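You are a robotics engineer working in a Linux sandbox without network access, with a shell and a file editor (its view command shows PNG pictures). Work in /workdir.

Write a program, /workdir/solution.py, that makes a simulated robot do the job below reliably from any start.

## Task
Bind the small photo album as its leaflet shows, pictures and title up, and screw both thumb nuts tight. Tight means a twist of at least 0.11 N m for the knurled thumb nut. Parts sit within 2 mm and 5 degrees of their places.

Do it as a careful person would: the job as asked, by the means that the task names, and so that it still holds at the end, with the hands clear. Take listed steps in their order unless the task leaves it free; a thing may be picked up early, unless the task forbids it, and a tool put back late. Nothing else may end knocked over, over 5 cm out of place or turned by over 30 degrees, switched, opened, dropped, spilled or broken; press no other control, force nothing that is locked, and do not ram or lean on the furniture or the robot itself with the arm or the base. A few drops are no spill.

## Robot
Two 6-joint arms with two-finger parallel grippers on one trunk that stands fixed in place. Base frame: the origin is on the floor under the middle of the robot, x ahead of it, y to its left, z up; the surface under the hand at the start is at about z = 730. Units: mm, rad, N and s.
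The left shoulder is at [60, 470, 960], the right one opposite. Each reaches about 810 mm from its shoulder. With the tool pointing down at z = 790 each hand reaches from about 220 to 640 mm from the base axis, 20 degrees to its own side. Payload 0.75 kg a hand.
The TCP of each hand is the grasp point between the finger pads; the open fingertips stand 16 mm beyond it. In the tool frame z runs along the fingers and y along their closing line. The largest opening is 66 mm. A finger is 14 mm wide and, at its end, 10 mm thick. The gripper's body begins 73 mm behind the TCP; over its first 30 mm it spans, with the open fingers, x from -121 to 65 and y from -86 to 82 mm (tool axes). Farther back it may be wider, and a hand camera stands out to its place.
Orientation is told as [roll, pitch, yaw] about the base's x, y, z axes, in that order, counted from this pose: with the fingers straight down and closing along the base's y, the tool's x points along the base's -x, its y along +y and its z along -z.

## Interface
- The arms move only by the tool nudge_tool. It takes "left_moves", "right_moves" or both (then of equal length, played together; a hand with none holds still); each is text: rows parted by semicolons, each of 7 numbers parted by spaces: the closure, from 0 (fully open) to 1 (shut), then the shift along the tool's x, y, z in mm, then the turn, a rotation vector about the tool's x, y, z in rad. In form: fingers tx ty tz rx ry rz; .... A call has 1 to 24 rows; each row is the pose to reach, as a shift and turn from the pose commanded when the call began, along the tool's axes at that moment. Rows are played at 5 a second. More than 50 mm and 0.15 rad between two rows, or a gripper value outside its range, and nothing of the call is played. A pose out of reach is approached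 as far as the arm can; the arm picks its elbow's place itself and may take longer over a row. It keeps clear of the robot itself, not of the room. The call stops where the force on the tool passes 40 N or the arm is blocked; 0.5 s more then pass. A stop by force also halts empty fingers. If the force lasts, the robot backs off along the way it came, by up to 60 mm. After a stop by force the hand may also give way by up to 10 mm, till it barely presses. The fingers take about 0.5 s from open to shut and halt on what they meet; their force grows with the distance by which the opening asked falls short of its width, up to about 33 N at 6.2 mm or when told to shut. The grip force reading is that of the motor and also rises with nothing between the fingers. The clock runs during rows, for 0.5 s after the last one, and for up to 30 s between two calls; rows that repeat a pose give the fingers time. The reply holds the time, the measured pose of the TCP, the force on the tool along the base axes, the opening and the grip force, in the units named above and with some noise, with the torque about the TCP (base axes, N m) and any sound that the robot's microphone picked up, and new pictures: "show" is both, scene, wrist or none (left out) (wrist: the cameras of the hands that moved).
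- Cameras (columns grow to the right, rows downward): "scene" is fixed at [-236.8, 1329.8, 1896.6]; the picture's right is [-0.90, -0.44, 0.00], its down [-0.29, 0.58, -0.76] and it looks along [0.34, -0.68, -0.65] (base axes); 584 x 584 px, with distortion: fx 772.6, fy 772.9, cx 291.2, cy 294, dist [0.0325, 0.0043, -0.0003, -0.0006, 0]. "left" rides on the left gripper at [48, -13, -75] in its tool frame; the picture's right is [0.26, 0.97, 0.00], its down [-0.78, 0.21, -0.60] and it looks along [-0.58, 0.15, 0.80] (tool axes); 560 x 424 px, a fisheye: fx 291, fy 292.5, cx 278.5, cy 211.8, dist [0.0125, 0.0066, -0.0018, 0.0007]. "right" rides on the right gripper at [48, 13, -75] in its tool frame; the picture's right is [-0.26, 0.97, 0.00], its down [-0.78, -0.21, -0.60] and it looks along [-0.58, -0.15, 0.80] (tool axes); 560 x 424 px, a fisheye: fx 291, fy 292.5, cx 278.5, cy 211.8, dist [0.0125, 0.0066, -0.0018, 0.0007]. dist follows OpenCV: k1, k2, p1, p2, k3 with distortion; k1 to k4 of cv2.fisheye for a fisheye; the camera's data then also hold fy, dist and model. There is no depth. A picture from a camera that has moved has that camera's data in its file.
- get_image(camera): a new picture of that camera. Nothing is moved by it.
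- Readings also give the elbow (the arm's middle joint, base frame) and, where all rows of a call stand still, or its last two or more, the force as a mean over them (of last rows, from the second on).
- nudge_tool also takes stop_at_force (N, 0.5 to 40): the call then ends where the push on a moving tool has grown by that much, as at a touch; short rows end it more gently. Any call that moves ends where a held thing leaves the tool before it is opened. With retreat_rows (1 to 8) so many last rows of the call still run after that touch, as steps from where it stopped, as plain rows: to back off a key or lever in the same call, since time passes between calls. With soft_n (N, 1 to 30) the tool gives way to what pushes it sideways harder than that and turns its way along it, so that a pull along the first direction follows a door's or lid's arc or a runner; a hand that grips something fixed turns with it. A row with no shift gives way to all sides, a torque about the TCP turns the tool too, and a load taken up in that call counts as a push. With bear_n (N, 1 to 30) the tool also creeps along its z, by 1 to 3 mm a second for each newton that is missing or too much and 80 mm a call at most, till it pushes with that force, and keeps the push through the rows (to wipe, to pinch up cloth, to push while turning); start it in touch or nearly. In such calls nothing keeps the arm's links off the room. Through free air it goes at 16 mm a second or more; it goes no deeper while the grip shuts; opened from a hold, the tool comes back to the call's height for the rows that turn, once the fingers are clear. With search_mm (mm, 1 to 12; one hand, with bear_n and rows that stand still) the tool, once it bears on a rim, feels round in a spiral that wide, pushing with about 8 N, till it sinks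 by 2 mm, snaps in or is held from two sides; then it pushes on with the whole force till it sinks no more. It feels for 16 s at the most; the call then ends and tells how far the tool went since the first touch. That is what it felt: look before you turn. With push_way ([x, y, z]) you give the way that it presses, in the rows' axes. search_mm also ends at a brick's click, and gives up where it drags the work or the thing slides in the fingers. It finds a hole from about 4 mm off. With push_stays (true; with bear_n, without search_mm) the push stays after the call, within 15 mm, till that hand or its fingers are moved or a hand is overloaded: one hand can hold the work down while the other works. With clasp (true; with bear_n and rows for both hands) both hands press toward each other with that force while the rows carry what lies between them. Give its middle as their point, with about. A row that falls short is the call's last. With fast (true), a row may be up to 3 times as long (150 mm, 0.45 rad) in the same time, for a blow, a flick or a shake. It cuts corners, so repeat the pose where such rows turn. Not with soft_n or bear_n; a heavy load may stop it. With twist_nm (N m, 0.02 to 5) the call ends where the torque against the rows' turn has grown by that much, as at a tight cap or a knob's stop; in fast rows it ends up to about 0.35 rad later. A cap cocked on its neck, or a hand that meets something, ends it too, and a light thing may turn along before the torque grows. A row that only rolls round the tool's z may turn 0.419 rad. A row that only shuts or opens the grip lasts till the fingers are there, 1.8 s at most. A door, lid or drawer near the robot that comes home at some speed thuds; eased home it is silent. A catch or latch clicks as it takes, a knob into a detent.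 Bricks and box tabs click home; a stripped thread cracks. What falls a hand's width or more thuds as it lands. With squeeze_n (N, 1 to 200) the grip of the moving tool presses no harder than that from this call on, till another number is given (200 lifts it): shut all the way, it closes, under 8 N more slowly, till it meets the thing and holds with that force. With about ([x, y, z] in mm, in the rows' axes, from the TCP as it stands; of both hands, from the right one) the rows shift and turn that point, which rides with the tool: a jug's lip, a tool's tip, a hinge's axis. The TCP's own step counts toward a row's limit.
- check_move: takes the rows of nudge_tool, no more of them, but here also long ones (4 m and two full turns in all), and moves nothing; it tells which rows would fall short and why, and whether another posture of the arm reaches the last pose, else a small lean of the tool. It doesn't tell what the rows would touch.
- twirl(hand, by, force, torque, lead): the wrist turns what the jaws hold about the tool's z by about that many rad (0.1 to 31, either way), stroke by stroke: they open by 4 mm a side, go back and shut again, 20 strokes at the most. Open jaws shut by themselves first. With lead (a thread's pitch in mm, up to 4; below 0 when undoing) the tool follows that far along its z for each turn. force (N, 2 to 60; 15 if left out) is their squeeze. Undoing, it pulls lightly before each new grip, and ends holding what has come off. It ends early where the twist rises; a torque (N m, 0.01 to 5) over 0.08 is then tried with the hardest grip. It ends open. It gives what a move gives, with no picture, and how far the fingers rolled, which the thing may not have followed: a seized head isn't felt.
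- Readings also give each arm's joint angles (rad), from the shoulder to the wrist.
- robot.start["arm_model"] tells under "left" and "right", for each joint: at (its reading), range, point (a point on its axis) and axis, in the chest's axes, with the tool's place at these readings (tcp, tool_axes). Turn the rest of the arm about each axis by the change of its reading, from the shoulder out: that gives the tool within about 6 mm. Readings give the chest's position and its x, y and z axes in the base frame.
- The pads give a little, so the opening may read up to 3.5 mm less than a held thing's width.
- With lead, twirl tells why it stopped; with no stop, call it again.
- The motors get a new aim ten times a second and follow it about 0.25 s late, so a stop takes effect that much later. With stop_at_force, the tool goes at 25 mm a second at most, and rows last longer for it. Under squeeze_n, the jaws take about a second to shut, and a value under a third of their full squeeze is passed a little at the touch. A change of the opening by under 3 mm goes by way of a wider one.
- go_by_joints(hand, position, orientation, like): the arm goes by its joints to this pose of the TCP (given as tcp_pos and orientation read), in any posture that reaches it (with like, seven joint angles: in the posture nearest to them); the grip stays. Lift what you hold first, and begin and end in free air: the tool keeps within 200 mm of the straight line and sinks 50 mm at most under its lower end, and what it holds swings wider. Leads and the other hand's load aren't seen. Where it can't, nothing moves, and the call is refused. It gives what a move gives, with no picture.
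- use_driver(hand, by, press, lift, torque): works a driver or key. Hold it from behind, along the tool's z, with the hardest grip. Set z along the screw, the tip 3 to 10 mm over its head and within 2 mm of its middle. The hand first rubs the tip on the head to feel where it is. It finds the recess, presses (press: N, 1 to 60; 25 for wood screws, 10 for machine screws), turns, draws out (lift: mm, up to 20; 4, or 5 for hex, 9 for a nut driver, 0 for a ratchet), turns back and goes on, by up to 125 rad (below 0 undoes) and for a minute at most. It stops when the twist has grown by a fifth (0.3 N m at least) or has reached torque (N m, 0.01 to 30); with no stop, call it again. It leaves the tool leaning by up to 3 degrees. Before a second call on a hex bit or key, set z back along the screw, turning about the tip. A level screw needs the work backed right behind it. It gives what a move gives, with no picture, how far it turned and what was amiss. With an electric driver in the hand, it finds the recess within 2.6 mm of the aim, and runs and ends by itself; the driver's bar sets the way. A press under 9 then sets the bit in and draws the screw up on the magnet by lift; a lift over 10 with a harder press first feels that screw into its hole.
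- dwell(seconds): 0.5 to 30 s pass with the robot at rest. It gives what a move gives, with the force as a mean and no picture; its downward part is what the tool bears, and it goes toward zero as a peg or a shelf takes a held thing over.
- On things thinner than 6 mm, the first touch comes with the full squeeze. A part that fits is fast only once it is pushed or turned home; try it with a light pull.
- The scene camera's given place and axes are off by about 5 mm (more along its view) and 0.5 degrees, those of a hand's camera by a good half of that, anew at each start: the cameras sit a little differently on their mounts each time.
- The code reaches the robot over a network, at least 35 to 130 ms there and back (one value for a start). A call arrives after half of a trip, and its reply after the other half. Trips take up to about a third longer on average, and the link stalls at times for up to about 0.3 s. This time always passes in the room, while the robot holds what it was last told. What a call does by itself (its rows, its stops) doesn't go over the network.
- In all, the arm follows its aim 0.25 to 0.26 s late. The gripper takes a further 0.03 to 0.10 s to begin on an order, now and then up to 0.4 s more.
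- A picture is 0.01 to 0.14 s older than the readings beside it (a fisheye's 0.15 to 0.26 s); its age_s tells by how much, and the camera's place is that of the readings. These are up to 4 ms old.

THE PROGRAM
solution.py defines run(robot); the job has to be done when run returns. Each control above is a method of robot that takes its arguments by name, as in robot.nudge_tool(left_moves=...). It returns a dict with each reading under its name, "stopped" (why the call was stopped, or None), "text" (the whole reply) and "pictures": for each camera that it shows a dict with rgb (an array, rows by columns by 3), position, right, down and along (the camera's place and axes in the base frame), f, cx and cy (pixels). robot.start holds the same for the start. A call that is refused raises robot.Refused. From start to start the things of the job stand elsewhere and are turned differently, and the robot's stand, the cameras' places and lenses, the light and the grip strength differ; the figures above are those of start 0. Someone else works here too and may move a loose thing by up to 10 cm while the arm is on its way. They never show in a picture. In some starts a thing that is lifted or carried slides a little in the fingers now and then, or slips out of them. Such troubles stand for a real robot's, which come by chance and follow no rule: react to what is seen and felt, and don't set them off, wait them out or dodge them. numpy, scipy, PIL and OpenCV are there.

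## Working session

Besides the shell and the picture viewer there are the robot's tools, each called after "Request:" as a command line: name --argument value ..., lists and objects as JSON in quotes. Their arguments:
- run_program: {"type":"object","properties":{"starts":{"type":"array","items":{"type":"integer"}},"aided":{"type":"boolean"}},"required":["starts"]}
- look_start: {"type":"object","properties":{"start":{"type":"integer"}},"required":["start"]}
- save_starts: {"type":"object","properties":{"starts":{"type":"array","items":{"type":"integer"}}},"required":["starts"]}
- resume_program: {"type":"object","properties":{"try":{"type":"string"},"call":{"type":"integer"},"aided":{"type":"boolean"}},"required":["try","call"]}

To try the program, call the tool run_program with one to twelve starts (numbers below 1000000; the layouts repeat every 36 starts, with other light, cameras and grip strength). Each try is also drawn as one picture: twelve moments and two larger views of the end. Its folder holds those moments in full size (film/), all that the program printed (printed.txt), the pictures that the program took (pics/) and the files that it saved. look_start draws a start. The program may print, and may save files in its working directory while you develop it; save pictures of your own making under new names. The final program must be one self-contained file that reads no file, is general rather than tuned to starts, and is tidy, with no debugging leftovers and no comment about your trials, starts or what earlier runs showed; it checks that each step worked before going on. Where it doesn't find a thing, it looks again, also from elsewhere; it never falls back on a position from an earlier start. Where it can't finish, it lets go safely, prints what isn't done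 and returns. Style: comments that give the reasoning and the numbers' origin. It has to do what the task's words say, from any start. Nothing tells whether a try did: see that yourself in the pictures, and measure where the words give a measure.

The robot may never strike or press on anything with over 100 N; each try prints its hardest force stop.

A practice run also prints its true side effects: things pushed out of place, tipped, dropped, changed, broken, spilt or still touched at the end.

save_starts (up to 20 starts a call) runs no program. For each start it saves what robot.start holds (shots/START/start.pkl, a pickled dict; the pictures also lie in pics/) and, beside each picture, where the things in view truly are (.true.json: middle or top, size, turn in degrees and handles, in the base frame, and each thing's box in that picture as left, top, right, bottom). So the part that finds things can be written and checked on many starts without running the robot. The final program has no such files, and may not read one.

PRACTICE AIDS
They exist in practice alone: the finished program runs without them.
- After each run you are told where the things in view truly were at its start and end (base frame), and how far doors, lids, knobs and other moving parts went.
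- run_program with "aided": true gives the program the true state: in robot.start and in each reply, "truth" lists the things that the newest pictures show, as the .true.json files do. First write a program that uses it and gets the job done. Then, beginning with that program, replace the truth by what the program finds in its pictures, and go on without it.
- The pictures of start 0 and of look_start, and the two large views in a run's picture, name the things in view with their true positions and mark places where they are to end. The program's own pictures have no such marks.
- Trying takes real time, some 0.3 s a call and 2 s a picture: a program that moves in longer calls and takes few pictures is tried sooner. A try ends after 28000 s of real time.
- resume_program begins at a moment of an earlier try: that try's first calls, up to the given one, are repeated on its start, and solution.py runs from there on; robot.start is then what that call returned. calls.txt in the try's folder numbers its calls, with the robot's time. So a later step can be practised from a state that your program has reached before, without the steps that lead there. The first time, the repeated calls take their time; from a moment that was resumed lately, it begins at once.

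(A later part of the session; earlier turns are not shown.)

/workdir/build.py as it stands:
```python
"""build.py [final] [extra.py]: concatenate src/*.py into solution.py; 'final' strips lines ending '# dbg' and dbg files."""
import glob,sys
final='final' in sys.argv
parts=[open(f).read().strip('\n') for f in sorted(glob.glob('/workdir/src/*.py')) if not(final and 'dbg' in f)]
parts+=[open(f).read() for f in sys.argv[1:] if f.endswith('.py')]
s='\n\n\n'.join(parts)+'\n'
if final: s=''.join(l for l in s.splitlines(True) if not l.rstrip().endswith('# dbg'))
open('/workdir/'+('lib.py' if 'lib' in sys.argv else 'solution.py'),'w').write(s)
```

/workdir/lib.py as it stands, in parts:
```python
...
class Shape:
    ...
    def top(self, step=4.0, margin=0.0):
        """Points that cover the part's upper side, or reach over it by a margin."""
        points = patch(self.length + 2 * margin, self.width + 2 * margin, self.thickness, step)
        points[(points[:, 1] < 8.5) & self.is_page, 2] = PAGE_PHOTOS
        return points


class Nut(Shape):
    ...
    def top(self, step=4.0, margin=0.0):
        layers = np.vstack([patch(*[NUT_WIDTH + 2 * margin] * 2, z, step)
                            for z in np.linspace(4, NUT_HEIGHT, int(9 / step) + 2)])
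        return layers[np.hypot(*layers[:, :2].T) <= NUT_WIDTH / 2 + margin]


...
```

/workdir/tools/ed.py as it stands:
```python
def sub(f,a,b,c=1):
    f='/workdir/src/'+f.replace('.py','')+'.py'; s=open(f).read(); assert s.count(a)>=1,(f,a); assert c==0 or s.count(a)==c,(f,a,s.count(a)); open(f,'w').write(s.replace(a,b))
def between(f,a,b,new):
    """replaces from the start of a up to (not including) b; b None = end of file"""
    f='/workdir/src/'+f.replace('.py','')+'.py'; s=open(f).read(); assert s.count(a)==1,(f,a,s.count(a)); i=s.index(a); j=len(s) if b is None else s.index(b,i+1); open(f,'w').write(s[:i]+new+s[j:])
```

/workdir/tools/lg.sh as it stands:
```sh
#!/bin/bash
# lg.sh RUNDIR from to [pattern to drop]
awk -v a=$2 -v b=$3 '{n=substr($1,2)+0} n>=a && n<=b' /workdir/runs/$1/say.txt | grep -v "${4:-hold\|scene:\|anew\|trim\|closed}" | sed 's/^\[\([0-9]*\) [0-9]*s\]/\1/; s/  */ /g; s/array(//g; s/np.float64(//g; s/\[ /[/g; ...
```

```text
truly, at the start (base frame, mm): blue album page middle [443.0, 388.0, 741.0], turned -89.0 degrees; album spacer middle [280.0, 284.0, 747.0], turned -80.0 degrees; orange album page middle [458.0, 73.0, 746.0], turned 108.0 degrees; album spacer middle [324.0, 291.0, 747.0], turned -81.0 degrees; yellow album page middle [298.0, 247.0, 751.0], turned -106.0 degrees; album spacer middle [367.0, 298.0, 747.0], turned -81.0 degrees; green album page middle [511.0, -185.0, 744.0], turned 82.0 degrees; album spacer middle [476.0, 97.0, 747.0], turned 53.0 degrees; album front cover middle [569.0, 240.0, 744.0], turned -93.0 degrees; knurled thumb nut middle [406.0, -25.0, 737.0], turned -41.0 degrees; knurled thumb nut middle [269.0, -46.0, 737.0], turned -147.0 degrees; spacer rest middle [346.0, 295.0, 738.0], turned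 9.0 degrees; album back cover middle [335.0, 0.0, 762.0], turned -90.0 degrees; pink mailer right inner wall middle [369.0, 418.0, 731.0], turned to -0.0 degrees (shut 90.0, open 0.0); pink mailer right wall top middle [369.0, 448.0, 731.0], turned to -0.0 degrees (shut 90.0, open 0.0); pink mailer right outer wall middle [369.0, 479.0, 731.0], turned to -0.0 degrees (shut 90.0, open 0.0)
truly, at the end (base frame, mm): blue album page middle [334.0, 0.0, 750.0], turned -90.0 degrees; album spacer middle [356.0, 1.0, 761.0], turned 90.0 degrees; orange album page middle [335.0, 1.0, 755.0], turned -90.0 degrees; album spacer middle [356.0, 1.0, 756.0], turned 90.0 degrees; yellow album page middle [335.0, 0.0, 760.0], turned -90.0 degrees; album spacer middle [356.0, 1.0, 751.0], turned 90.0 degrees; green album page middle [334.0, 0.0, 765.0], turned -90.0 degrees; album spacer middle [356.0, 0.0, 766.0], turned 90.0 degrees; album front cover middle [335.0, 1.0, 770.0], turned -90.0 degrees; knurled thumb nut middle [406.0, -25.0, 737.0], turned -41.0 degrees; knurled thumb nut middle [438.0, -99.0, 737.0], turned -43.0 degrees; pink mailer right front ear middle [292.0, 490.0, 732.0], turned to -0.0 degrees (shut 90.0, open 0.0); pink mailer right outer wall middle [367.0, 480.0, 732.0], turned to -0.0 degrees (shut 90.0, open 0.0); pink mailer right wall top middle [367.0, 449.0, 732.0], turned to 0.0 degrees (shut 90.0, open 0.0); pink mailer right inner wall middle [367.0, 419.0, 732.0], turned to 0.0 degrees (shut 90.0, open 0.0); pink mailer front wall middle [292.0, 596.0, 731.0], turned to 0.0 degrees (shut 90.0, open 0.0)
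truly, parts that move: pink mailer right inner wall turns from 90 (shut) to 0 (open) degrees: -0 at the start, -0 to -0 on the way, 0 at the end; pink mailer right wall top turns from 90 (shut) to 0 (open) degrees: -0 at the start, -0 to -0 on the way, 0 at the end; pink mailer right outer wall turns from 90 (shut) to 0 (open) degrees: -0 at the start, -0 to -0 on the way, -0 at the end; pink mailer right front ear turns from 90 (shut) to 0 (open) degrees: -0 at the start, -0 to -0 on the way, -0 at the end; pink mailer right back ear turns from 90 (shut) to 0 (open) degrees: -0 at the start, -0 to -0 on the way, -0 at the end; pink mailer right lid wing turns from 90 (shut) to 0 (open) degrees: 0 at the start, 0 to 0 on the way, -0 at the end; pink mailer front wall turns from 90 (shut) to 0 (open) degrees: 0 at the start, 0 to 0 on the way, 0 at the end
Not done: a thumb nut isn't tight; a thumb nut isn't tight.
Traceback (most recent call last):
  File "solution.py", line 2342, in run
    job.work()
    ~~~~~~~~^^
  File "solution.py", line 2303, in work
    self.step()
    ~~~~~~~~~^^
  File "solution.py", line 1944, in step
    self.take(plan)
    ~~~~~~~~~^^^^^^
  File "solution.py", line 1995, in take
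    below, under = arm.tool, STAND_FRONT + 5 - carry(part.pose, shape.top(20))[:, 0].min()
                                               ~~~~~~~~~~~~~~~~~~~~~~~~~~~~~~~~~~~~~~~~~^^
ValueError: zero-size array to reduction operation minimum which has no identity

start 16: the program crashed; ended at 1071 s after 566 calls; force stops 0; side effects: none; picture: runs/027_start16/film.png
truly, at the start (base frame, mm): blue album page middle [580.0, 187.0, 748.0], turned -3.0 degrees; album spacer middle [329.0, 382.0, 747.0], turned -100.0 degrees; orange album page middle [516.0, -119.0, 746.0], turned -178.0 degrees; album spacer middle [316.0, 153.0, 731.0], turned 83.0 degrees; yellow album page middle [393.0, 361.0, 751.0], turned -70.0 degrees; album spacer middle [416.0, 368.0, 747.0], turned -100.0 degrees; green album page middle [569.0, 9.0, 748.0], turned -3.0 degrees; album spacer middle [492.0, 419.0, 744.0], turned 42.0 degrees; album front cover middle [575.0, 98.0, 748.0], turned -3.0 degrees; knurled thumb nut middle [462.0, 76.0, 737.0], turned 82.0 degrees; knurled thumb nut middle [442.0, -30.0, 737.0], turned 141.0 degrees; spacer rest middle [394.0, 371.0, 738.0], turned -10.0 degrees; pink mailer right inner wall middle [420.0, 518.0, 731.0], turned to -0.0 degrees (shut 90.0, open 0.0); pink mailer right wall top middle [420.0, 548.0, 731.0], turned to -0.0 degrees (shut 90.0, open 0.0); album back cover middle [385.0, 100.0, 762.0], turned -90.0 degrees; pink mailer right outer wall middle [420.0, 579.0, 731.0], turned to -0.0 degrees (shut 90.0, open 0.0)
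truly, at the end (base frame, mm): blue album page middle [385.0, 100.0, 750.0], turned -90.0 degrees; album spacer middle [406.0, 100.0, 756.0], turned -90.0 degrees; orange album page middle [384.0, 100.0, 755.0], turned -90.0 degrees; album spacer middle [406.0, 101.0, 766.0], turned -90.0 degrees; yellow album page middle [384.0, 101.0, 760.0], turned -90.0 degrees; green album page middle [384.0, 101.0, 765.0], turned -90.0 degrees; album spacer middle [406.0, 101.0, 751.0], turned -90.0 degrees; album front cover middle [384.0, 100.0, 770.0], turned -90.0 degrees; knurled thumb nut middle [480.0, 143.0, 737.0], turned 37.0 degrees; knurled thumb nut middle [442.0, -30.0, 737.0], turned 141.0 degrees; pink mailer right front ear middle [344.0, 589.0, 731.0], turned to -0.0 degrees (shut 90.0, open 0.0); pink mailer right inner wall middle [420.0, 518.0, 731.0], turned to -0.0 degrees (shut 90.0, open 0.0); pink mailer right wall top middle [420.0, 548.0, 731.0], turned to -0.0 degrees (shut 90.0, open 0.0); pink mailer right outer wall middle [420.0, 579.0, 731.0], turned to -0.0 degrees (shut 90.0, open 0.0); spacer rest middle [394.0, 371.0, 738.0], turned -10.0 degrees; pink mailer right back ear middle [495.0, 589.0, 731.0], turned to 0.0 degrees (shut 90.0, open 0.0)
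truly, parts that move: pink mailer right inner wall turns from 90 (shut) to 0 (open) degrees: -0 at the start, -0 to -0 on the way, -0 at the end; pink mailer right wall top turns from 90 (shut) to 0 (open) degrees: -0 at the start, -0 to -0 on the way, -0 at the end; pink mailer right outer wall turns from 90 (shut) to 0 (open) degrees: -0 at the start, -0 to -0 on the way, -0 at the end; pink mailer right front ear turns from 90 (shut) to 0 (open) degrees: -0 at the start, -0 to -0 on the way, -0 at the end; pink mailer right back ear turns from 90 (shut) to 0 (open) degrees: 0 at the start, 0 to 0 on the way, 0 at the end; pink mailer right lid wing turns from 90 (shut) to 0 (open) degrees: 0 at the start, 0 to 0 on the way, 0 at the end
Not done: a thumb nut isn't tight; a thumb nut isn't tight.
Traceback (most recent call last):
  File "solution.py", line 2342, in run
    job.work()
    ~~~~~~~~^^
  File "solution.py", line 2303, in work
    self.step()
    ~~~~~~~~~^^
  File "solution.py", line 1944, in step
    self.take(plan)
    ~~~~~~~~~^^^^^^
  File "solution.py", line 1995, in take
    below, under = arm.tool, STAND_FRONT + 5 - carry(part.pose, shape.top(20))[:, 0].min()
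                                               ~~~~~~~~~~~~~~~~~~~~~~~~~~~~~~~~~~~~~~~~~^^
ValueError: zero-size array to reduction operation minimum which has no identity

start 17: the program crashed; ended at 944 s after 471 calls; force stops 0; side effects: none; picture: runs/027_start17/film.png
truly, at the start (base frame, mm): blue album page middle [483.0, 291.0, 748.0], turned -4.0 degrees; album spacer middle [220.0, 369.0, 747.0], turned -83.0 degrees; orange album page middle [327.0, -94.0, 741.0], turned -174.0 degrees; album spacer middle [264.0, 375.0, 747.0], turned -83.0 degrees; yellow album page middle [299.0, 427.0, 751.0], turned -90.0 degrees; album spacer middle [297.0, 367.0, 747.0], turned -85.0 degrees; green album page middle [452.0, 9.0, 748.0], turned -1.0 degrees; album spacer middle [343.0, 465.0, 744.0], turned -63.0 degrees; album front cover middle [452.0, 98.0, 748.0], turned -1.0 degrees; knurled thumb nut middle [366.0, 9.0, 737.0], turned -48.0 degrees; knurled thumb nut middle [330.0, -90.0, 750.0], turned -117.0 degrees; album back cover middle [285.0, 100.0, 762.0], turned -90.0 degrees; page rest middle [452.0, 98.0, 738.0], turned -91.0 degrees; spacer rest middle [286.0, 377.0, 738.0], turned 7.0 degrees; pink mailer right inner wall middle [288.0, 542.0, 731.0], turned to 0.0 degrees (shut 90.0, open 0.0); pink mailer right wall top middle [284.0, 572.0, 731.0], turned to 0.0 degrees (shut 90.0, open 0.0)
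truly, at the end (base frame, mm): blue album page middle [284.0, 99.0, 750.0], turned -90.0 degrees; album spacer middle [306.0, 99.0, 751.0], turned 90.0 degrees; orange album page middle [327.0, -94.0, 741.0], turned -174.0 degrees; album spacer middle [250.0, 356.0, 743.0], turned -23.0 degrees; yellow album page middle [443.0, 239.0, 748.0], turned 15.0 degrees; album spacer middle [320.0, 370.0, 747.0], turned -71.0 degrees; green album page middle [452.0, 9.0, 748.0], turned -1.0 degrees; album spacer middle [372.0, -38.0, 743.0], turned -180.0 degrees; album front cover middle [452.0, 98.0, 748.0], turned -1.0 degrees; knurled thumb nut middle [366.0, 9.0, 737.0], turned -48.0 degrees; knurled thumb nut middle [227.0, -43.0, 737.0], turned -117.0 degrees; pink mailer right inner wall middle [288.0, 542.0, 731.0], turned to 0.0 degrees (shut 90.0, open 0.0); pink mailer right wall top middle [284.0, 572.0, 731.0], turned to 0.0 degrees (shut 90.0, open 0.0); pink mailer right outer wall middle [280.0, 602.0, 731.0], turned to -0.0 degrees (shut 90.0, open 0.0); pink mailer right back ear middle [354.0, 621.0, 731.0], turned to 0.0 degrees (shut 90.0, open 0.0); spacer rest middle [294.0, 378.0, 738.0], turned 8.0 degrees
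truly, parts that move: pink mailer right inner wall turns from 90 (shut) to 0 (open) degrees: 0 at the start, 0 to 0 on the way, 0 at the end; pink mailer right wall top turns from 90 (shut) to 0 (open) degrees: 0 at the start, 0 to 0 on the way, 0 at the end; pink mailer right back ear turns from 90 (shut) to 0 (open) degrees: 0 at the start, 0 to 0 on the way, 0 at the end; pink mailer right lid wing turns from 90 (shut) to 0 (open) degrees: 0 at the start, 0 to 0 on the way, 0 at the end; pink mailer right outer wall turns from 90 (shut) to 0 (open) degrees: -0 at the start, -0 to -0 on the way, -0 at the end; pink mailer right front ear turns from 90 (shut) to 0 (open) degrees: -0 at the start, -0 to -0 on the way, -0 at the end
Not done: the orange page isn't on the posts; the spacer isn't on the posts; the yellow page isn't on the posts; the spacer isn't on the posts; the green page isn't on the posts; the spacer isn't on the posts; the front cover isn't on the posts; a thumb nut isn't tight; a thumb nut isn't tight.
Traceback (most recent call last):
  File "solution.py", line 2342, in run
    job.work()
    ~~~~~~~~^^
  File "solution.py", line 2303, in work
    self.step()
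    ~~~~~~~~~^^
  File "solution.py", line 1944, in step
    self.take(plan)
    ~~~~~~~~~^^^^^^
  File "solution.py", line 1995, in take
    below, under = arm.tool, STAND_FRONT + 5 - carry(part.pose, shape.top(20))[:, 0].min()
                                               ~~~~~~~~~~~~~~~~~~~~~~~~~~~~~~~~~~~~~~~~~^^
ValueError: zero-size array to reduction operation minimum which has no identity

start 18: the program ran to its end; ended at 954 s after 507 calls; force stops 0; side effects: none; picture: runs/027_start18/film.png
truly, at the start (base frame, mm): blue album page middle [520.0, 99.0, 748.0], turned 0.0 degrees; album spacer middle [282.0, 255.0, 747.0], turned -90.0 degrees; orange album page middle [520.0, -168.0, 748.0], turned 0.0 degrees; album spacer middle [256.0, 301.0, 731.0], turned 80.0 degrees; yellow album page middle [438.0, 244.0, 748.0], turned -131.0 degrees; album spacer middle [370.0, 255.0, 747.0], turned -90.0 degrees; green album page middle [520.0, -79.0, 748.0], turned 0.0 degrees; album spacer middle [414.0, 255.0, 747.0], turned -90.0 degrees; album front cover middle [520.0, 10.0, 748.0], turned 0.0 degrees; knurled thumb nut middle [317.0, -136.0, 737.0], turned 5.0 degrees; knurled thumb nut middle [592.0, 34.0, 737.0], turned -139.0 degrees; album back cover middle [335.0, 0.0, 762.0], turned -90.0 degrees; page rest middle [520.0, 10.0, 738.0], turned -90.0 degrees; spacer rest middle [348.0, 255.0, 738.0], turned 0.0 degrees; pink mailer right inner wall middle [370.0, 418.0, 731.0], turned to -0.0 degrees (shut 90.0, open 0.0); album leaflet middle [749.0, 50.0, 863.0], turned -90.0 degrees
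truly, at the end (base frame, mm): blue album page middle [335.0, -1.0, 750.0], turned -90.0 degrees; album spacer middle [357.0, 0.0, 751.0], turned 90.0 degrees; orange album page middle [514.0, -164.0, 748.0], turned 6.0 degrees; album spacer middle [256.0, 301.0, 731.0], turned 80.0 degrees; yellow album page middle [438.0, 244.0, 748.0], turned -131.0 degrees; album spacer middle [370.0, 255.0, 747.0], turned -90.0 degrees; green album page middle [520.0, -79.0, 748.0], turned 0.0 degrees; album front cover middle [520.0, 10.0, 748.0], turned 0.0 degrees; knurled thumb nut middle [317.0, -136.0, 737.0], turned 5.0 degrees; knurled thumb nut middle [592.0, 34.0, 737.0], turned -139.0 degrees; pink mailer right front ear middle [294.0, 489.0, 731.0], turned to -0.0 degrees (shut 90.0, open 0.0); pink mailer right outer wall middle [370.0, 479.0, 731.0], turned to -0.0 degrees (shut 90.0, open 0.0); pink mailer right wall top middle [370.0, 448.0, 731.0], turned to -0.0 degrees (shut 90.0, open 0.0); pink mailer front wall middle [293.0, 595.0, 731.0], turned to 0.0 degrees (shut 90.0, open 0.0); pink mailer right inner wall middle [370.0, 418.0, 731.0], turned to -0.0 degrees (shut 90.0, open 0.0); pink mailer middle [370.0, 595.0, 731.0], turned -90.0 degrees
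truly, parts that move: pink mailer right inner wall turns from 90 (shut) to 0 (open) degrees: -0 at the start, -0 to -0 on the way, -0 at the end; pink mailer right wall top turns from 90 (shut) to 0 (open) degrees: -0 at the start, -0 to -0 on the way, -0 at the end; pink mailer right front ear turns from 90 (shut) to 0 (open) degrees: -0 at the start, -0 to -0 on the way, -0 at the end; pink mailer right outer wall turns from 90 (shut) to 0 (open) degrees: -0 at the start, -0 to -0 on the way, -0 at the end; pink mailer right back ear turns from 90 (shut) to 0 (open) degrees: 0 at the start, 0 to 0 on the way, 0 at the end; pink mailer right lid wing turns from 90 (shut) to 0 (open) degrees: 0 at the start, 0 to 0 on the way, 0 at the end; pink mailer front wall turns from 90 (shut) to 0 (open) degrees: 0 at the start, 0 to 0 on the way, 0 at the end
setbacks 13 calls 503 cpu 111
The last setback was that the fingers missed the thumb nut.
Not done: the orange page isn't on the posts; the spacer isn't on the posts; the yellow page isn't on the posts; the spacer isn't on the posts; the green page isn't on the posts; the spacer isn't on the posts; the front cover isn't on the posts; a thumb nut isn't tight; a thumb nut isn't tight.

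start 19: the program ran to its end; ended at 2342 s after 1286 calls; force stops 0; side effects: none; picture: runs/027_start19/film.png
truly, at the start (base frame, mm): blue album page middle [496.0, 29.0, 748.0], turned 8.0 degrees; album spacer middle [309.0, 202.0, 747.0], turned -78.0 degrees; orange album page middle [329.0, -236.0, 740.0], turned 166.0 degrees; album spacer middle [325.0, 278.0, 759.0], turned -62.0 degrees; yellow album page middle [399.0, 243.0, 745.0], turned 8.0 degrees; album spacer middle [433.0, 119.0, 741.0], turned 27.0 degrees; green album page middle [511.0, -140.0, 748.0], turned 178.0 degrees; album spacer middle [495.0, 127.0, 747.0], turned 27.0 degrees; album front cover middle [548.0, -50.0, 748.0], turned 3.0 degrees; knurled thumb nut middle [276.0, -15.0, 737.0], turned 103.0 degrees; knurled thumb nut middle [312.0, -266.0, 737.0], turned -109.0 degrees; spacer rest middle [373.0, 216.0, 738.0], turned 12.0 degrees; album back cover middle [335.0, -50.0, 762.0], turned -90.0 degrees; page rest middle [548.0, -50.0, 738.0], turned -87.0 degrees; pink mailer right inner wall middle [370.0, 368.0, 731.0], turned to -0.0 degrees (shut 90.0, open 0.0); pink mailer right wall top middle [370.0, 398.0, 731.0], turned to -0.0 degrees (shut 90.0, open 0.0)
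truly, at the end (base frame, mm): blue album page middle [335.0, -50.0, 750.0], turned -90.0 degrees; album spacer middle [357.0, -49.0, 751.0], turned 90.0 degrees; orange album page middle [335.0, -49.0, 755.0], turned -90.0 degrees; album spacer middle [395.0, 184.0, 751.0], turned -80.0 degrees; yellow album page middle [455.0, 121.0, 749.0], turned -14.0 degrees; album spacer middle [434.0, 116.0, 741.0], turned 28.0 degrees; green album page middle [511.0, -140.0, 748.0], turned 178.0 degrees; album spacer middle [357.0, -49.0, 756.0], turned -90.0 degrees; album front cover middle [548.0, -50.0, 748.0], turned 3.0 degrees; knurled thumb nut middle [276.0, -15.0, 737.0], turned 103.0 degrees; knurled thumb nut middle [312.0, -267.0, 737.0], turned -109.0 degrees; pink mailer middle [370.0, 545.0, 731.0], turned -90.0 degrees; pink mailer front wall middle [293.0, 545.0, 731.0], turned to 0.0 degrees (shut 90.0, open 0.0); pink mailer right front ear middle [294.0, 439.0, 731.0], turned to -0.0 degrees (shut 90.0, open 0.0); pink mailer right outer wall middle [370.0, 429.0, 731.0], turned to -0.0 degrees (shut 90.0, open 0.0); pink mailer right wall top middle [370.0, 398.0, 731.0], turned to -0.0 degrees (shut 90.0, open 0.0)
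truly, parts that move: pink mailer right inner wall turns from 90 (shut) to 0 (open) degrees: -0 at the start, -0 to -0 on the way, -0 at the end; pink mailer right wall top turns from 90 (shut) to 0 (open) degrees: -0 at the start, -0 to -0 on the way, -0 at the end; pink mailer right front ear turns from 90 (shut) to 0 (open) degrees: -0 at the start, -0 to -0 on the way, -0 at the end; pink mailer right outer wall turns from 90 (shut) to 0 (open) degrees: -0 at the start, -0 to -0 on the way, -0 at the end; pink mailer right back ear turns from 90 (shut) to 0 (open) degrees: 0 at the start, 0 to 0 on the way, 0 at the end; pink mailer right lid wing turns from 90 (shut) to 0 (open) degrees: 0 at the start, 0 to 0 on the way, 0 at the end; pink mailer back wall turns from 90 (shut) to 0 (open) degrees: -0 at the start, -0 to -0 on the way, -0 at the end; pink mailer front wall turns from 90 (shut) to 0 (open) degrees: 0 at the start, 0 to 0 on the way, 0 at the end
setbacks 10 calls 1281 cpu 188
The last setback was that the spacer comes up with the yellow page.
Not done: the yellow page isn't on the posts; the spacer isn't on the posts; the green page isn't on the posts; the spacer isn't on the posts; the front cover isn't on the posts; a thumb nut isn't tight; a thumb nut isn't tight.

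start 20: the program ran to its end; ended at 2014 s after 1049 calls; force stops 0; side effects: none; picture: runs/027_start20/film.png
truly, at the start (base frame, mm): blue album page middle [308.0, 224.0, 747.0], turned -87.0 degrees; album spacer middle [523.0, 62.0, 747.0], turned 171.0 degrees; orange album page middle [531.0, -198.0, 748.0], turned 31.0 degrees; album spacer middle [357.0, 282.0, 747.0], turned -88.0 degrees; yellow album page middle [477.0, 293.0, 746.0], turned 70.0 degrees; album spacer middle [401.0, 283.0, 747.0], turned -88.0 degrees; green album page middle [566.0, -87.0, 748.0], turned 4.0 degrees; album spacer middle [506.0, 340.0, 742.0], turned 7.0 degrees; album front cover middle [560.0, 1.0, 748.0], turned 4.0 degrees; knurled thumb nut middle [323.0, -136.0, 737.0], turned -153.0 degrees; knurled thumb nut middle [344.0, -193.0, 737.0], turned -137.0 degrees; album back cover middle [385.0, 0.0, 762.0], turned -90.0 degrees; page rest middle [560.0, 1.0, 738.0], turned -86.0 degrees; spacer rest middle [379.0, 283.0, 738.0], turned 2.0 degrees
truly, at the end (base frame, mm): blue album page middle [384.0, 0.0, 750.0], turned -90.0 degrees; album spacer middle [406.0, -1.0, 756.0], turned 90.0 degrees; orange album page middle [384.0, 0.0, 755.0], turned -90.0 degrees; album spacer middle [406.0, -1.0, 751.0], turned -90.0 degrees; yellow album page middle [318.0, 289.0, 746.0], turned 5.0 degrees; album spacer middle [441.0, 292.0, 743.0], turned -48.0 degrees; green album page middle [563.0, -88.0, 748.0], turned 5.0 degrees; album spacer middle [373.0, 282.0, 754.0], turned -57.0 degrees; album front cover middle [649.0, 361.0, 732.0], turned -74.0 degrees; knurled thumb nut middle [323.0, -136.0, 737.0], turned -153.0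 degrees; knurled thumb nut middle [344.0, -193.0, 737.0], turned -137.0 degrees; pink mailer right front ear middle [344.0, 489.0, 731.0], turned to -0.0 degrees (shut 90.0, open 0.0); pink mailer right outer wall middle [419.0, 479.0, 731.0], turned to -0.0 degrees (shut 90.0, open 0.0); pink mailer front wall middle [343.0, 595.0, 731.0], turned to 0.0 degrees (shut 90.0, open 0.0); pink mailer right wall top middle [419.0, 448.0, 731.0], turned to -0.0 degrees (shut 90.0, open 0.0); pink mailer right inner wall middle [419.0, 418.0, 731.0], turned to -0.0 degrees (shut 90.0, open 0.0)
truly, parts that move: pink mailer right front ear turns from 90 (shut) to 0 (open) degrees: -0 at the start, -0 to -0 on the way, -0 at the end; pink mailer right inner wall turns from 90 (shut) to 0 (open) degrees: -0 at the start, -0 to -0 on the way, -0 at the end; pink mailer right wall top turns from 90 (shut) to 0 (open) degrees: -0 at the start, -0 to -0 on the way, -0 at the end; pink mailer right outer wall turns from 90 (shut) to 0 (open) degrees: -0 at the start, -0 to -0 on the way, -0 at the end; pink mailer right back ear turns from 90 (shut) to 0 (open) degrees: 0 at the start, 0 to 0 on the way, 0 at the end; pink mailer right lid wing turns from 90 (shut) to 0 (open) degrees: 0 at the start, 0 to 0 on the way, 0 at the end; pink mailer front wall turns from 90 (shut) to 0 (open) degrees: 0 at the start, 0 to 0 on the way, 0 at the end; pink mailer tuck flap turns from 90 (shut) to 0 (open) degrees: -0 at the start, -0 to -0 on the way, -0 at the end
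setbacks 9 calls 1046 cpu 208
The last setback was that the spacer comes up with the yellow page.
Not done: the yellow page isn't on the posts; the spacer isn't on the posts; the green page isn't on the posts; the spacer isn't on the posts; the front cover isn't on the posts; a thumb nut isn't tight; a thumb nut isn't tight.

start 21: the program ran to its end; ended at 1441 s after 810 calls; force stops 0; side effects: al spacer0 on the floor; picture: runs/027_start21/film.png
truly, at the start (base frame, mm): blue album page middle [277.0, 415.0, 751.0], turned 117.0 degrees; album spacer middle [216.0, 392.0, 747.0], turned -96.0 degrees; orange album page middle [466.0, -67.0, 748.0], turned -2.0 degrees; album spacer middle [260.0, 383.0, 747.0], turned -99.0 degrees; yellow album page middle [506.0, 297.0, 747.0], turned 111.0 degrees; album spacer middle [415.0, 186.0, 745.0], turned -140.0 degrees; green album page middle [469.0, 22.0, 748.0], turned -2.0 degrees; album spacer middle [347.0, 372.0, 747.0], turned -98.0 degrees; album front cover middle [471.0, 111.0, 748.0], turned -2.0 degrees; knurled thumb nut middle [352.0, -66.0, 737.0], turned 105.0 degrees; knurled thumb nut middle [340.0, 94.0, 737.0], turned -103.0 degrees; spacer rest middle [282.0, 381.0, 738.0], turned -8.0 degrees; page rest middle [471.0, 111.0, 738.0], turned -92.0 degrees; pink mailer right inner wall middle [319.0, 518.0, 731.0], turned to -0.0 degrees (shut 90.0, open 0.0); album back cover middle [285.0, 100.0, 762.0], turned -90.0 degrees; pink mailer right wall top middle [319.0, 548.0, 731.0], turned to -0.0 degrees (shut 90.0, open 0.0)
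truly, at the end (base frame, mm): blue album page middle [284.0, 101.0, 750.0], turned -90.0 degrees; album spacer middle [113.0, 353.0, 1.0], turned 127.0 degrees; orange album page middle [284.0, 101.0, 755.0], turned -90.0 degrees; yellow album page middle [285.0, 101.0, 760.0], turned -90.0 degrees; album spacer middle [306.0, 100.0, 761.0], turned -90.0 degrees; green album page middle [284.0, 101.0, 765.0], turned -90.0 degrees; album spacer middle [306.0, 101.0, 751.0], turned -90.0 degrees; album front cover middle [472.0, 111.0, 748.0], turned -2.0 degrees; knurled thumb nut middle [352.0, -66.0, 737.0], turned 105.0 degrees; knurled thumb nut middle [340.0, 94.0, 737.0], turned -103.0 degrees; pink mailer right inner wall middle [319.0, 518.0, 731.0], turned to -0.0 degrees (shut 90.0, open 0.0); pink mailer right wall top middle [319.0, 548.0, 731.0], turned to -0.0 degrees (shut 90.0, open 0.0); pink mailer right outer wall middle [319.0, 579.0, 731.0], turned to -0.0 degrees (shut 90.0, open 0.0); pink mailer right back ear middle [394.0, 589.0, 731.0], turned to 0.0 degrees (shut 90.0, open 0.0); pink mailer right front ear middle [244.0, 589.0, 731.0], turned to -0.0 degrees (shut 90.0, open 0.0); spacer rest middle [282.0, 381.0, 738.0], turned -8.0 degrees
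truly, parts that move: pink mailer right inner wall turns from 90 (shut) to 0 (open) degrees: -0 at the start, -0 to -0 on the way, -0 at the end; pink mailer right wall top turns from 90 (shut) to 0 (open) degrees: -0 at the start, -0 to -0 on the way, -0 at the end; pink mailer right outer wall turns from 90 (shut) to 0 (open) degrees: -0 at the start, -0 to -0 on the way, -0 at the end; pink mailer right back ear turns from 90 (shut) to 0 (open) degrees: 0 at the start, 0 to 0 on the way, 0 at the end; pink mailer right lid wing turns from 90 (shut) to 0 (open) degrees: 0 at the start, 0 to 0 on the way, 0 at the end; pink mailer right front ear turns from 90 (shut) to 0 (open) degrees: -0 at the start, -0 to -0 on the way, -0 at the end; pink mailer back wall turns from 90 (shut) to 0 (open) degrees: -0 at the start, -0 to -0 on the way, -0 at the end
setbacks 0 calls 807 cpu 138
Not done: the spacer isn't on the posts; the front cover isn't on the posts; a thumb nut isn't tight; a thumb nut isn't tight.

start 23: the program crashed; ended at 339 s after 173 calls; force stops 0; side effects: none; picture: runs/027_start23/film.png
truly, at the start (base frame, mm): blue album page middle [559.0, 70.0, 748.0], turned 4.0 degrees; album spacer middle [344.0, 201.0, 747.0], turned -110.0 degrees; orange album page middle [458.0, -269.0, 744.0], turned -18.0 degrees; album spacer middle [385.0, 186.0, 747.0], turned -109.0 degrees; yellow album page middle [454.0, 235.0, 748.0], turned -82.0 degrees; album spacer middle [427.0, 172.0, 754.0], turned -110.0 degrees; green album page middle [625.0, -225.0, 747.0], turned 96.0 degrees; album spacer middle [595.0, 185.0, 740.0], turned 61.0 degrees; album front cover middle [578.0, -89.0, 748.0], turned -2.0 degrees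; knurled thumb nut middle [461.0, -140.0, 737.0], turned 23.0 degrees; knurled thumb nut middle [398.0, -259.0, 747.0], turned -69.0 degrees; album back cover middle [385.0, -100.0, 762.0], turned -90.0 degrees; spacer rest middle [406.0, 179.0, 738.0], turned -20.0 degrees; page rest middle [578.0, -89.0, 738.0], turned -92.0 degrees; pink mailer right inner wall middle [419.0, 318.0, 731.0], turned to 0.0 degrees (shut 90.0, open 0.0); pink mailer right wall top middle [420.0, 348.0, 731.0], turned to 0.0 degrees (shut 90.0, open 0.0)
truly, at the end (base frame, mm): blue album page middle [384.0, -101.0, 750.0], turned -90.0 degrees; album spacer middle [344.0, 201.0, 747.0], turned -110.0 degrees; orange album page middle [458.0, -269.0, 744.0], turned -18.0 degrees; album spacer middle [406.0, -100.0, 751.0], turned 90.0 degrees; yellow album page middle [454.0, 235.0, 748.0], turned -82.0 degrees; album spacer middle [427.0, 172.0, 754.0], turned -110.0 degrees; green album page middle [625.0, -225.0, 747.0], turned 96.0 degrees; album spacer middle [595.0, 185.0, 740.0], turned 61.0 degrees; album front cover middle [578.0, -89.0, 748.0], turned -2.0 degrees; knurled thumb nut middle [461.0, -140.0, 737.0], turned 23.0 degrees; knurled thumb nut middle [483.0, -186.0, 737.0], turned 8.0 degrees; pink mailer front wall middle [343.0, 495.0, 731.0], turned to 0.0 degrees (shut 90.0, open 0.0); pink mailer middle [420.0, 495.0, 731.0], turned -90.0 degrees; pink mailer left front ear middle [344.0, 601.0, 731.0], turned to -0.0 degrees (shut 90.0, open 0.0); pink mailer right front ear middle [344.0, 389.0, 731.0], turned to -0.0 degrees (shut 90.0, open 0.0); pink mailer left outer wall middle [420.0, 611.0, 731.0], turned to -0.0 degrees (shut 90.0, open 0.0)
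truly, parts that move: pink mailer right inner wall turns from 90 (shut) to 0 (open) degrees: 0 at the start, 0 to 0 on the way, 0 at the end; pink mailer right wall top turns from 90 (shut) to 0 (open) degrees: 0 at the start, 0 to 0 on the way, 0 at the end; pink mailer right front ear turns from 90 (shut) to 0 (open) degrees: -0 at the start, -0 to -0 on the way, -0 at the end; pink mailer right outer wall turns from 90 (shut) to 0 (open) degrees: -0 at the start, -0 to -0 on the way, -0 at the end; pink mailer front wall turns from 90 (shut) to 0 (open) degrees: 0 at the start, 0 to 0 on the way, 0 at the end; pink mailer right back ear turns from 90 (shut) to 0 (open) degrees: 0 at the start, 0 to 0 on the way, 0 at the end; pink mailer right lid wing turns from 90 (shut) to 0 (open) degrees: 0 at the start, 0 to 0 on the way, 0 at the end; pink mailer back wall turns from 90 (shut) to 0 (open) degrees: -0 at the start, -0 to -0 on the way, -0 at the end
Not done: the orange page isn't on the posts; the spacer isn't on the posts; the yellow page isn't on the posts; the spacer isn't on the posts; the green page isn't on the posts; the spacer isn't on the posts; the front cover isn't on the posts; a thumb nut isn't tight; a thumb nut isn't tight.
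Traceback (most recent call last):
  File "solution.py", line 2342, in run
    job.work()
    ~~~~~~~~^^
  File "solution.py", line 2303, in work
    self.step()
    ~~~~~~~~~^^
  File "solution.py", line 1944, in step
    self.take(plan)
    ~~~~~~~~~^^^^^^
  File "solution.py", line 1995, in take
    below, under = arm.tool, STAND_FRONT + 5 - carry(part.pose, shape.top(20))[:, 0].min()
                                               ~~~~~~~~~~~~~~~~~~~~~~~~~~~~~~~~~~~~~~~~~^^
ValueError: zero-size array to reduction operation minimum which has no identity

start 25: the program crashed; ended at 365 s after 165 calls; force stops 0; side effects: none; picture: runs/027_start25/film.png
truly, at the start (base frame, mm): blue album page middle [501.0, 160.0, 748.0], turned 0.0 degrees; album spacer middle [202.0, -43.0, 731.0], turned -88.0 degrees; orange album page middle [369.0, -122.0, 741.0], turned 20.0 degrees; album spacer middle [200.0, 275.0, 731.0], turned -79.0 degrees; yellow album page middle [436.0, 329.0, 743.0], turned -70.0 degrees; album spacer middle [305.0, 349.0, 747.0], turned -81.0 degrees; green album page middle [500.0, -18.0, 748.0], turned 0.0 degrees; album spacer middle [237.0, 363.0, 747.0], turned 95.0 degrees; album front cover middle [501.0, 71.0, 748.0], turned 0.0 degrees; knurled thumb nut middle [354.0, -109.0, 747.0], turned 78.0 degrees; knurled thumb nut middle [392.0, -166.0, 737.0], turned 175.0 degrees; spacer rest middle [284.0, 345.0, 738.0], turned 9.0 degrees; album back cover middle [285.0, 50.0, 762.0], turned -90.0 degrees; page rest middle [501.0, 71.0, 738.0], turned -90.0 degrees; pink mailer right inner wall middle [320.0, 468.0, 731.0], turned to -0.0 degrees (shut 90.0, open 0.0); pink mailer right wall top middle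 [320.0, 498.0, 731.0], turned to -0.0 degrees (shut 90.0, open 0.0)
truly, at the end (base frame, mm): blue album page middle [284.0, 50.0, 750.0], turned -90.0 degrees; album spacer middle [202.0, -43.0, 731.0], turned -88.0 degrees; orange album page middle [369.0, -122.0, 741.0], turned 20.0 degrees; album spacer middle [200.0, 275.0, 731.0], turned -79.0 degrees; yellow album page middle [436.0, 329.0, 743.0], turned -70.0 degrees; album spacer middle [306.0, 49.0, 751.0], turned -90.0 degrees; green album page middle [500.0, -18.0, 748.0], turned 0.0 degrees; album spacer middle [237.0, 363.0, 747.0], turned 95.0 degrees; album front cover middle [501.0, 71.0, 748.0], turned 0.0 degrees; knurled thumb nut middle [377.0, -41.0, 737.0], turned 49.0 degrees; knurled thumb nut middle [392.0, -166.0, 737.0], turned 175.0 degrees; pink mailer right wall top middle [320.0, 498.0, 731.0], turned to -0.0 degrees (shut 90.0, open 0.0); pink mailer right inner wall middle [320.0, 468.0, 731.0], turned to -0.0 degrees (shut 90.0, open 0.0); pink mailer right outer wall middle [320.0, 529.0, 731.0], turned to -0.0 degrees (shut 90.0, open 0.0); pink mailer right back ear middle [395.0, 539.0, 731.0], turned to 0.0 degrees (shut 90.0, open 0.0); pink mailer right front ear middle [244.0, 539.0, 731.0], turned to -0.0 degrees (shut 90.0, open 0.0)
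truly, parts that move: pink mailer right inner wall turns from 90 (shut) to 0 (open) degrees: -0 at the start, -0 to -0 on the way, -0 at the end; pink mailer right wall top turns from 90 (shut) to 0 (open) degrees: -0 at the start, -0 to -0 on the way, -0 at the end; pink mailer right outer wall turns from 90 (shut) to 0 (open) degrees: -0 at the start, -0 to -0 on the way, -0 at the end; pink mailer right front ear turns from 90 (shut) to 0 (open) degrees: -0 at the start, -0 to -0 on the way, -0 at the end; pink mailer right back ear turns from 90 (shut) to 0 (open) degrees: 0 at the start, 0 to 0 on the way, 0 at the end; pink mailer right lid wing turns from 90 (shut) to 0 (open) degrees: 0 at the start, 0 to 0 on the way, 0 at the end
Not done: the orange page isn't on the posts; the spacer isn't on the posts; the yellow page isn't on the posts; the spacer isn't on the posts; the green page isn't on the posts; the spacer isn't on the posts; the front cover isn't on the posts; a thumb nut isn't tight; a thumb nut isn't tight.
Traceback (most recent call last):
  File "solution.py", line 2342, in run
    job.work()
    ~~~~~~~~^^
  File "solution.py", line 2303, in work
    self.step()
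    ~~~~~~~~~^^
  File "solution.py", line 1944, in step
    self.take(plan)
    ~~~~~~~~~^^^^^^
  File "solution.py", line 1995, in take
    below, under = arm.tool, STAND_FRONT + 5 - carry(part.pose, shape.top(20))[:, 0].min()
                                               ~~~~~~~~~~~~~~~~~~~~~~~~~~~~~~~~~~~~~~~~~^^
ValueError: zero-size array to reduction operation minimum which has no identity
```

```bash
cd /workdir; PYTHONPATH=tools python - <<'EOF'
from ed import *
sub('k_job','shape.top(20))[:, 0].min()','shape.top())[:, 0].min()')
EOF
python build.py; python build.py lib; grep -H "SETBACK\|TOPPLE\|turn over\|   !" runs/027_*/say.txt | cut -c 10-220 | head -70; W=260 tools/lg.sh 027_start8 330 2000 'trim\|hold' | head -24
```

```text
start10/say.txt:[73 31s] SETBACK the fingers missed the blue page
start17/say.txt:[151 49s] SETBACK the fingers missed the spacer
start17/say.txt:[229 65s] SETBACK the spacer has slipped
start17/say.txt:[294 79s]    ! nudge_tool stopped in row 24 (left hand): the held thing left the tool; the commanded pose is now the measured one []
start17/say.txt:[294 79s] SETBACK the left hand was stopped in row 24 (left hand): the held thing left the tool; the commanded pose is now the measured one
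start18/say.txt:[177 42s] SETBACK the fingers missed the thumb nut
start18/say.txt:[202 47s] SETBACK the fingers missed the thumb nut
start18/say.txt:[229 53s] SETBACK the fingers missed the thumb nut
start18/say.txt:[255 58s] SETBACK the fingers missed the thumb nut
start18/say.txt:[281 64s] SETBACK the fingers missed the thumb nut
start18/say.txt:[306 70s] SETBACK the fingers missed the thumb nut
start18/say.txt:[336 75s] SETBACK the fingers missed the thumb nut
start18/say.txt:[365 81s] SETBACK the fingers missed the thumb nut
start18/say.txt:[391 87s] SETBACK the fingers missed the thumb nut
start18/say.txt:[419 93s] SETBACK the fingers missed the thumb nut
start18/say.txt:[445 99s] SETBACK the fingers missed the thumb nut
start18/say.txt:[473 106s] SETBACK the fingers missed the thumb nut
start18/say.txt:[503 111s] SETBACK the fingers missed the thumb nut
start19/say.txt:[153 39s]    ! nudge_tool stopped in row 5 (right hand): the held thing left the tool; the commanded pose is now the measured one []
start19/say.txt:[153 39s] SETBACK the right hand was stopped in row 5 (right hand): the held thing left the tool; the commanded pose is now the measured one
start19/say.txt:[292 55s] SETBACK the spacer comes up with the yellow page
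start19/say.txt:[360 63s] SETBACK the spacer comes up with the yellow page
start19/say.txt:[473 89s] SETBACK the spacer comes up with the yellow page
start19/say.txt:[610 104s] SETBACK the spacer comes up with the yellow page
start19/say.txt:[792 123s] SETBACK the yellow page doesn't go onto the posts
start19/say.txt:[839 128s] SETBACK the yellow page comes up with the spacer
start19/say.txt:[872 133s] SETBACK the spacer comes up with the yellow page
start19/say.txt:[1001 147s] SETBACK the spacer comes up with the yellow page
start19/say.txt:[1242 182s] SETBACK the spacer comes up with the yellow page
start2/say.txt:[230 49s]    ! nudge_tool stopped in row 6 (left hand): the held thing left the tool; the commanded pose is now the measured one []
start2/say.txt:[230 49s] SETBACK the left hand was stopped in row 6 (left hand): the held thing left the tool; the commanded pose is now the measured one
start20/say.txt:[54 30s] TOPPLE Grasp front cover left cost 0.4 at [555.6   0.1 745.3  -0.2   0.3   3.8] n585 off 75 tilt 45 ask -0 lift 0.0 
start20/say.txt:[63 32s] TOPPLE Grasp front cover left cost 0.4 at [555.8   0.3 746.3  -0.7   0.    3.6] n296 off 75 tilt 45 ask -0 lift 0.0 
start20/say.txt:[80 33s]   turn over (array([ 655.6,  319.7,  887.1, -179.9,  -65.5,  -74.3]), array([652., 332., 730.]), array([-0.06,  0.92,  1.09,  1.28,  1.18,  1.21]))
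start20/say.txt:[113 37s]    ! nudge_tool stopped in row 7 (left hand): the held thing left the tool; the commanded pose is now the measured one []
start20/say.txt:[113 37s] SETBACK the left hand was stopped in row 7 (left hand): the held thing left the tool; the commanded pose is now the measured one
start20/say.txt:[139 42s]    ! nudge_tool stopped in row 10 (left hand): the held thing left the tool; the commanded pose is now the measured one []
start20/say.txt:[139 42s] SETBACK the left hand was stopped in row 10 (left hand): the held thing left the tool; the commanded pose is now the measured one
start20/say.txt:[398 78s] SETBACK the spacer comes up with the yellow page
start20/say.txt:[516 103s] SETBACK the spacer comes up with the yellow page
start20/say.txt:[604 120s] SETBACK the spacer comes up with the yellow page
start20/say.txt:[719 141s] SETBACK the spacer comes up with the yellow page
start20/say.txt:[834 164s] SETBACK the spacer comes up with the yellow page
start20/say.txt:[926 183s]    ! nudge_tool stopped in row 7 (left hand): the held thing left the tool; the commanded pose is now the measured one []
start20/say.txt:[926 183s] SETBACK the left hand was stopped in row 7 (left hand): the held thing left the tool; the commanded pose is now the measured one
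start20/say.txt:[956 188s] SETBACK the spacer comes up with the yellow page
start21/say.txt:[628 91s]    ! nudge_tool None ['heard: thud, thud']
start3/say.txt:[54 28s] TOPPLE Grasp blue page left cost 1.0 at [505.4 139.  745.7   0.3  -0.2  -0.3] n366 off 75 tilt 50 ask -0 lift 0.6 
start3/say.txt:[63 30s] TOPPLE Grasp blue page left cost 1.0 at [506.2 138.7 746.6  -0.   -0.3  -0.4] n267 off 75 tilt 50 ask -0 lift 0.8 
start3/say.txt:[75 31s]   turn over (array([519.3, 394. , 888.4, 179.6, -61. ,  90.3]), array([520., 380., 730.]), array([ 0.48,  0.8 ,  1.26, -0.8 ,  1.71, -0.94]))
start3/say.txt:[76 31s]    ! nudge_tool stopped in row 5 (left hand): the held thing left the tool; the commanded pose is now the measured one []
start3/say.txt:[76 31s] SETBACK the left hand was stopped in row 5 (left hand): the held thing left the tool; the commanded pose is now the measured one
start3/say.txt:[463 61s] SETBACK the spacer doesn't go onto the posts
330 anew Grasp spacer left cost 0.1 at [491.1 121.1 746.4 1.3 0.1 0.3] n133 off 15 tilt -0 ask -1 lift 0.0 direct
337 down [0.1 0.1 0.1 -0.2 -0.5 0.2]
339 closed 13.9 [-0.6 -0.5 -0.6 -0.1 -0.6 0.3]
350 over [-0.3 0.1 1.7 -0.3 0.2 -0.]
352 in [-0.1 0.2 -10.7 -0.2 0.3 -0.1] [-10.38 -11.02] lift 3.5
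360 PLACED spacer ([0.9, -0.6, -1.5, 0.9, -0.5, -0.2]), 145, 0.7))
360 DONE spacer
362 PLAN Grasp green page right cost 0.3 at [481.9 -84.8 746.9 0.1 -0.6 1.6] n453 off 5 tilt 6 ask 0 lift 0.0 direct
368 anew Grasp green page right cost 0.4 at [488.8 -83.7 746. 1.1 -0.1 -1.4] n255 off 15 tilt 5 ask 0 lift 0.0 direct
372 down [1.8 -1.2 1.4 0.2 0.3 0.]
374 closed 56.9 [2.7 -1.4 1.5 0.3 0.7 0.]
386 over [-0. 0.3 -0.4 -0.5 0.3 0.2]
388 in [1.1 -0.6 -11.2 -0.4 0.4 -0.] [-10.94 -11.86] lift 5.6
395 PLACED green page ([0.5, -0.3, -1. , 0.9, 0.1, 0.1]), 294, 0.85))
395 DONE green page
395 search for spacer
438 scene: spa [200, 322, 728, -5, 1, 78] n223; fro [492, 5, 746, 0, 0, -2] n494; thu [345, -140, 729, 1, -3, 0] n90; thu [232, -129, 729, 2, -3, 0] n113 | rests [[494, 6, 88], [291, 291, 174]]
438 PLAN Pull spacer left cost 8.3 at [199.5 321.9 728.3 -4.7 0.7 77.6] n223 off 58 tilt 30 ask -11 [78.14 -17.15 0.]
445 anew None
445 search for spacer
490 scene: spa [199, 322, 727, -11, 0, 78] n226; fro [491, 6, 746, -2, 0, -1] n491; thu [344, -139, 730, 2, -2, 0] n120; thu [232, -129, 728, 2, -3, 0] n109 | rests [[494, 6, 88], [291, 294, 176]]
491 PLAN Pull spacer left cost 8.3 at [199.1 321.5 727.3 -10.9 0.1 77.6] n226 off 58 tilt 30 ask -11 [78.14 -17.15 0.]
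498 anew None
498 search for spacer
```

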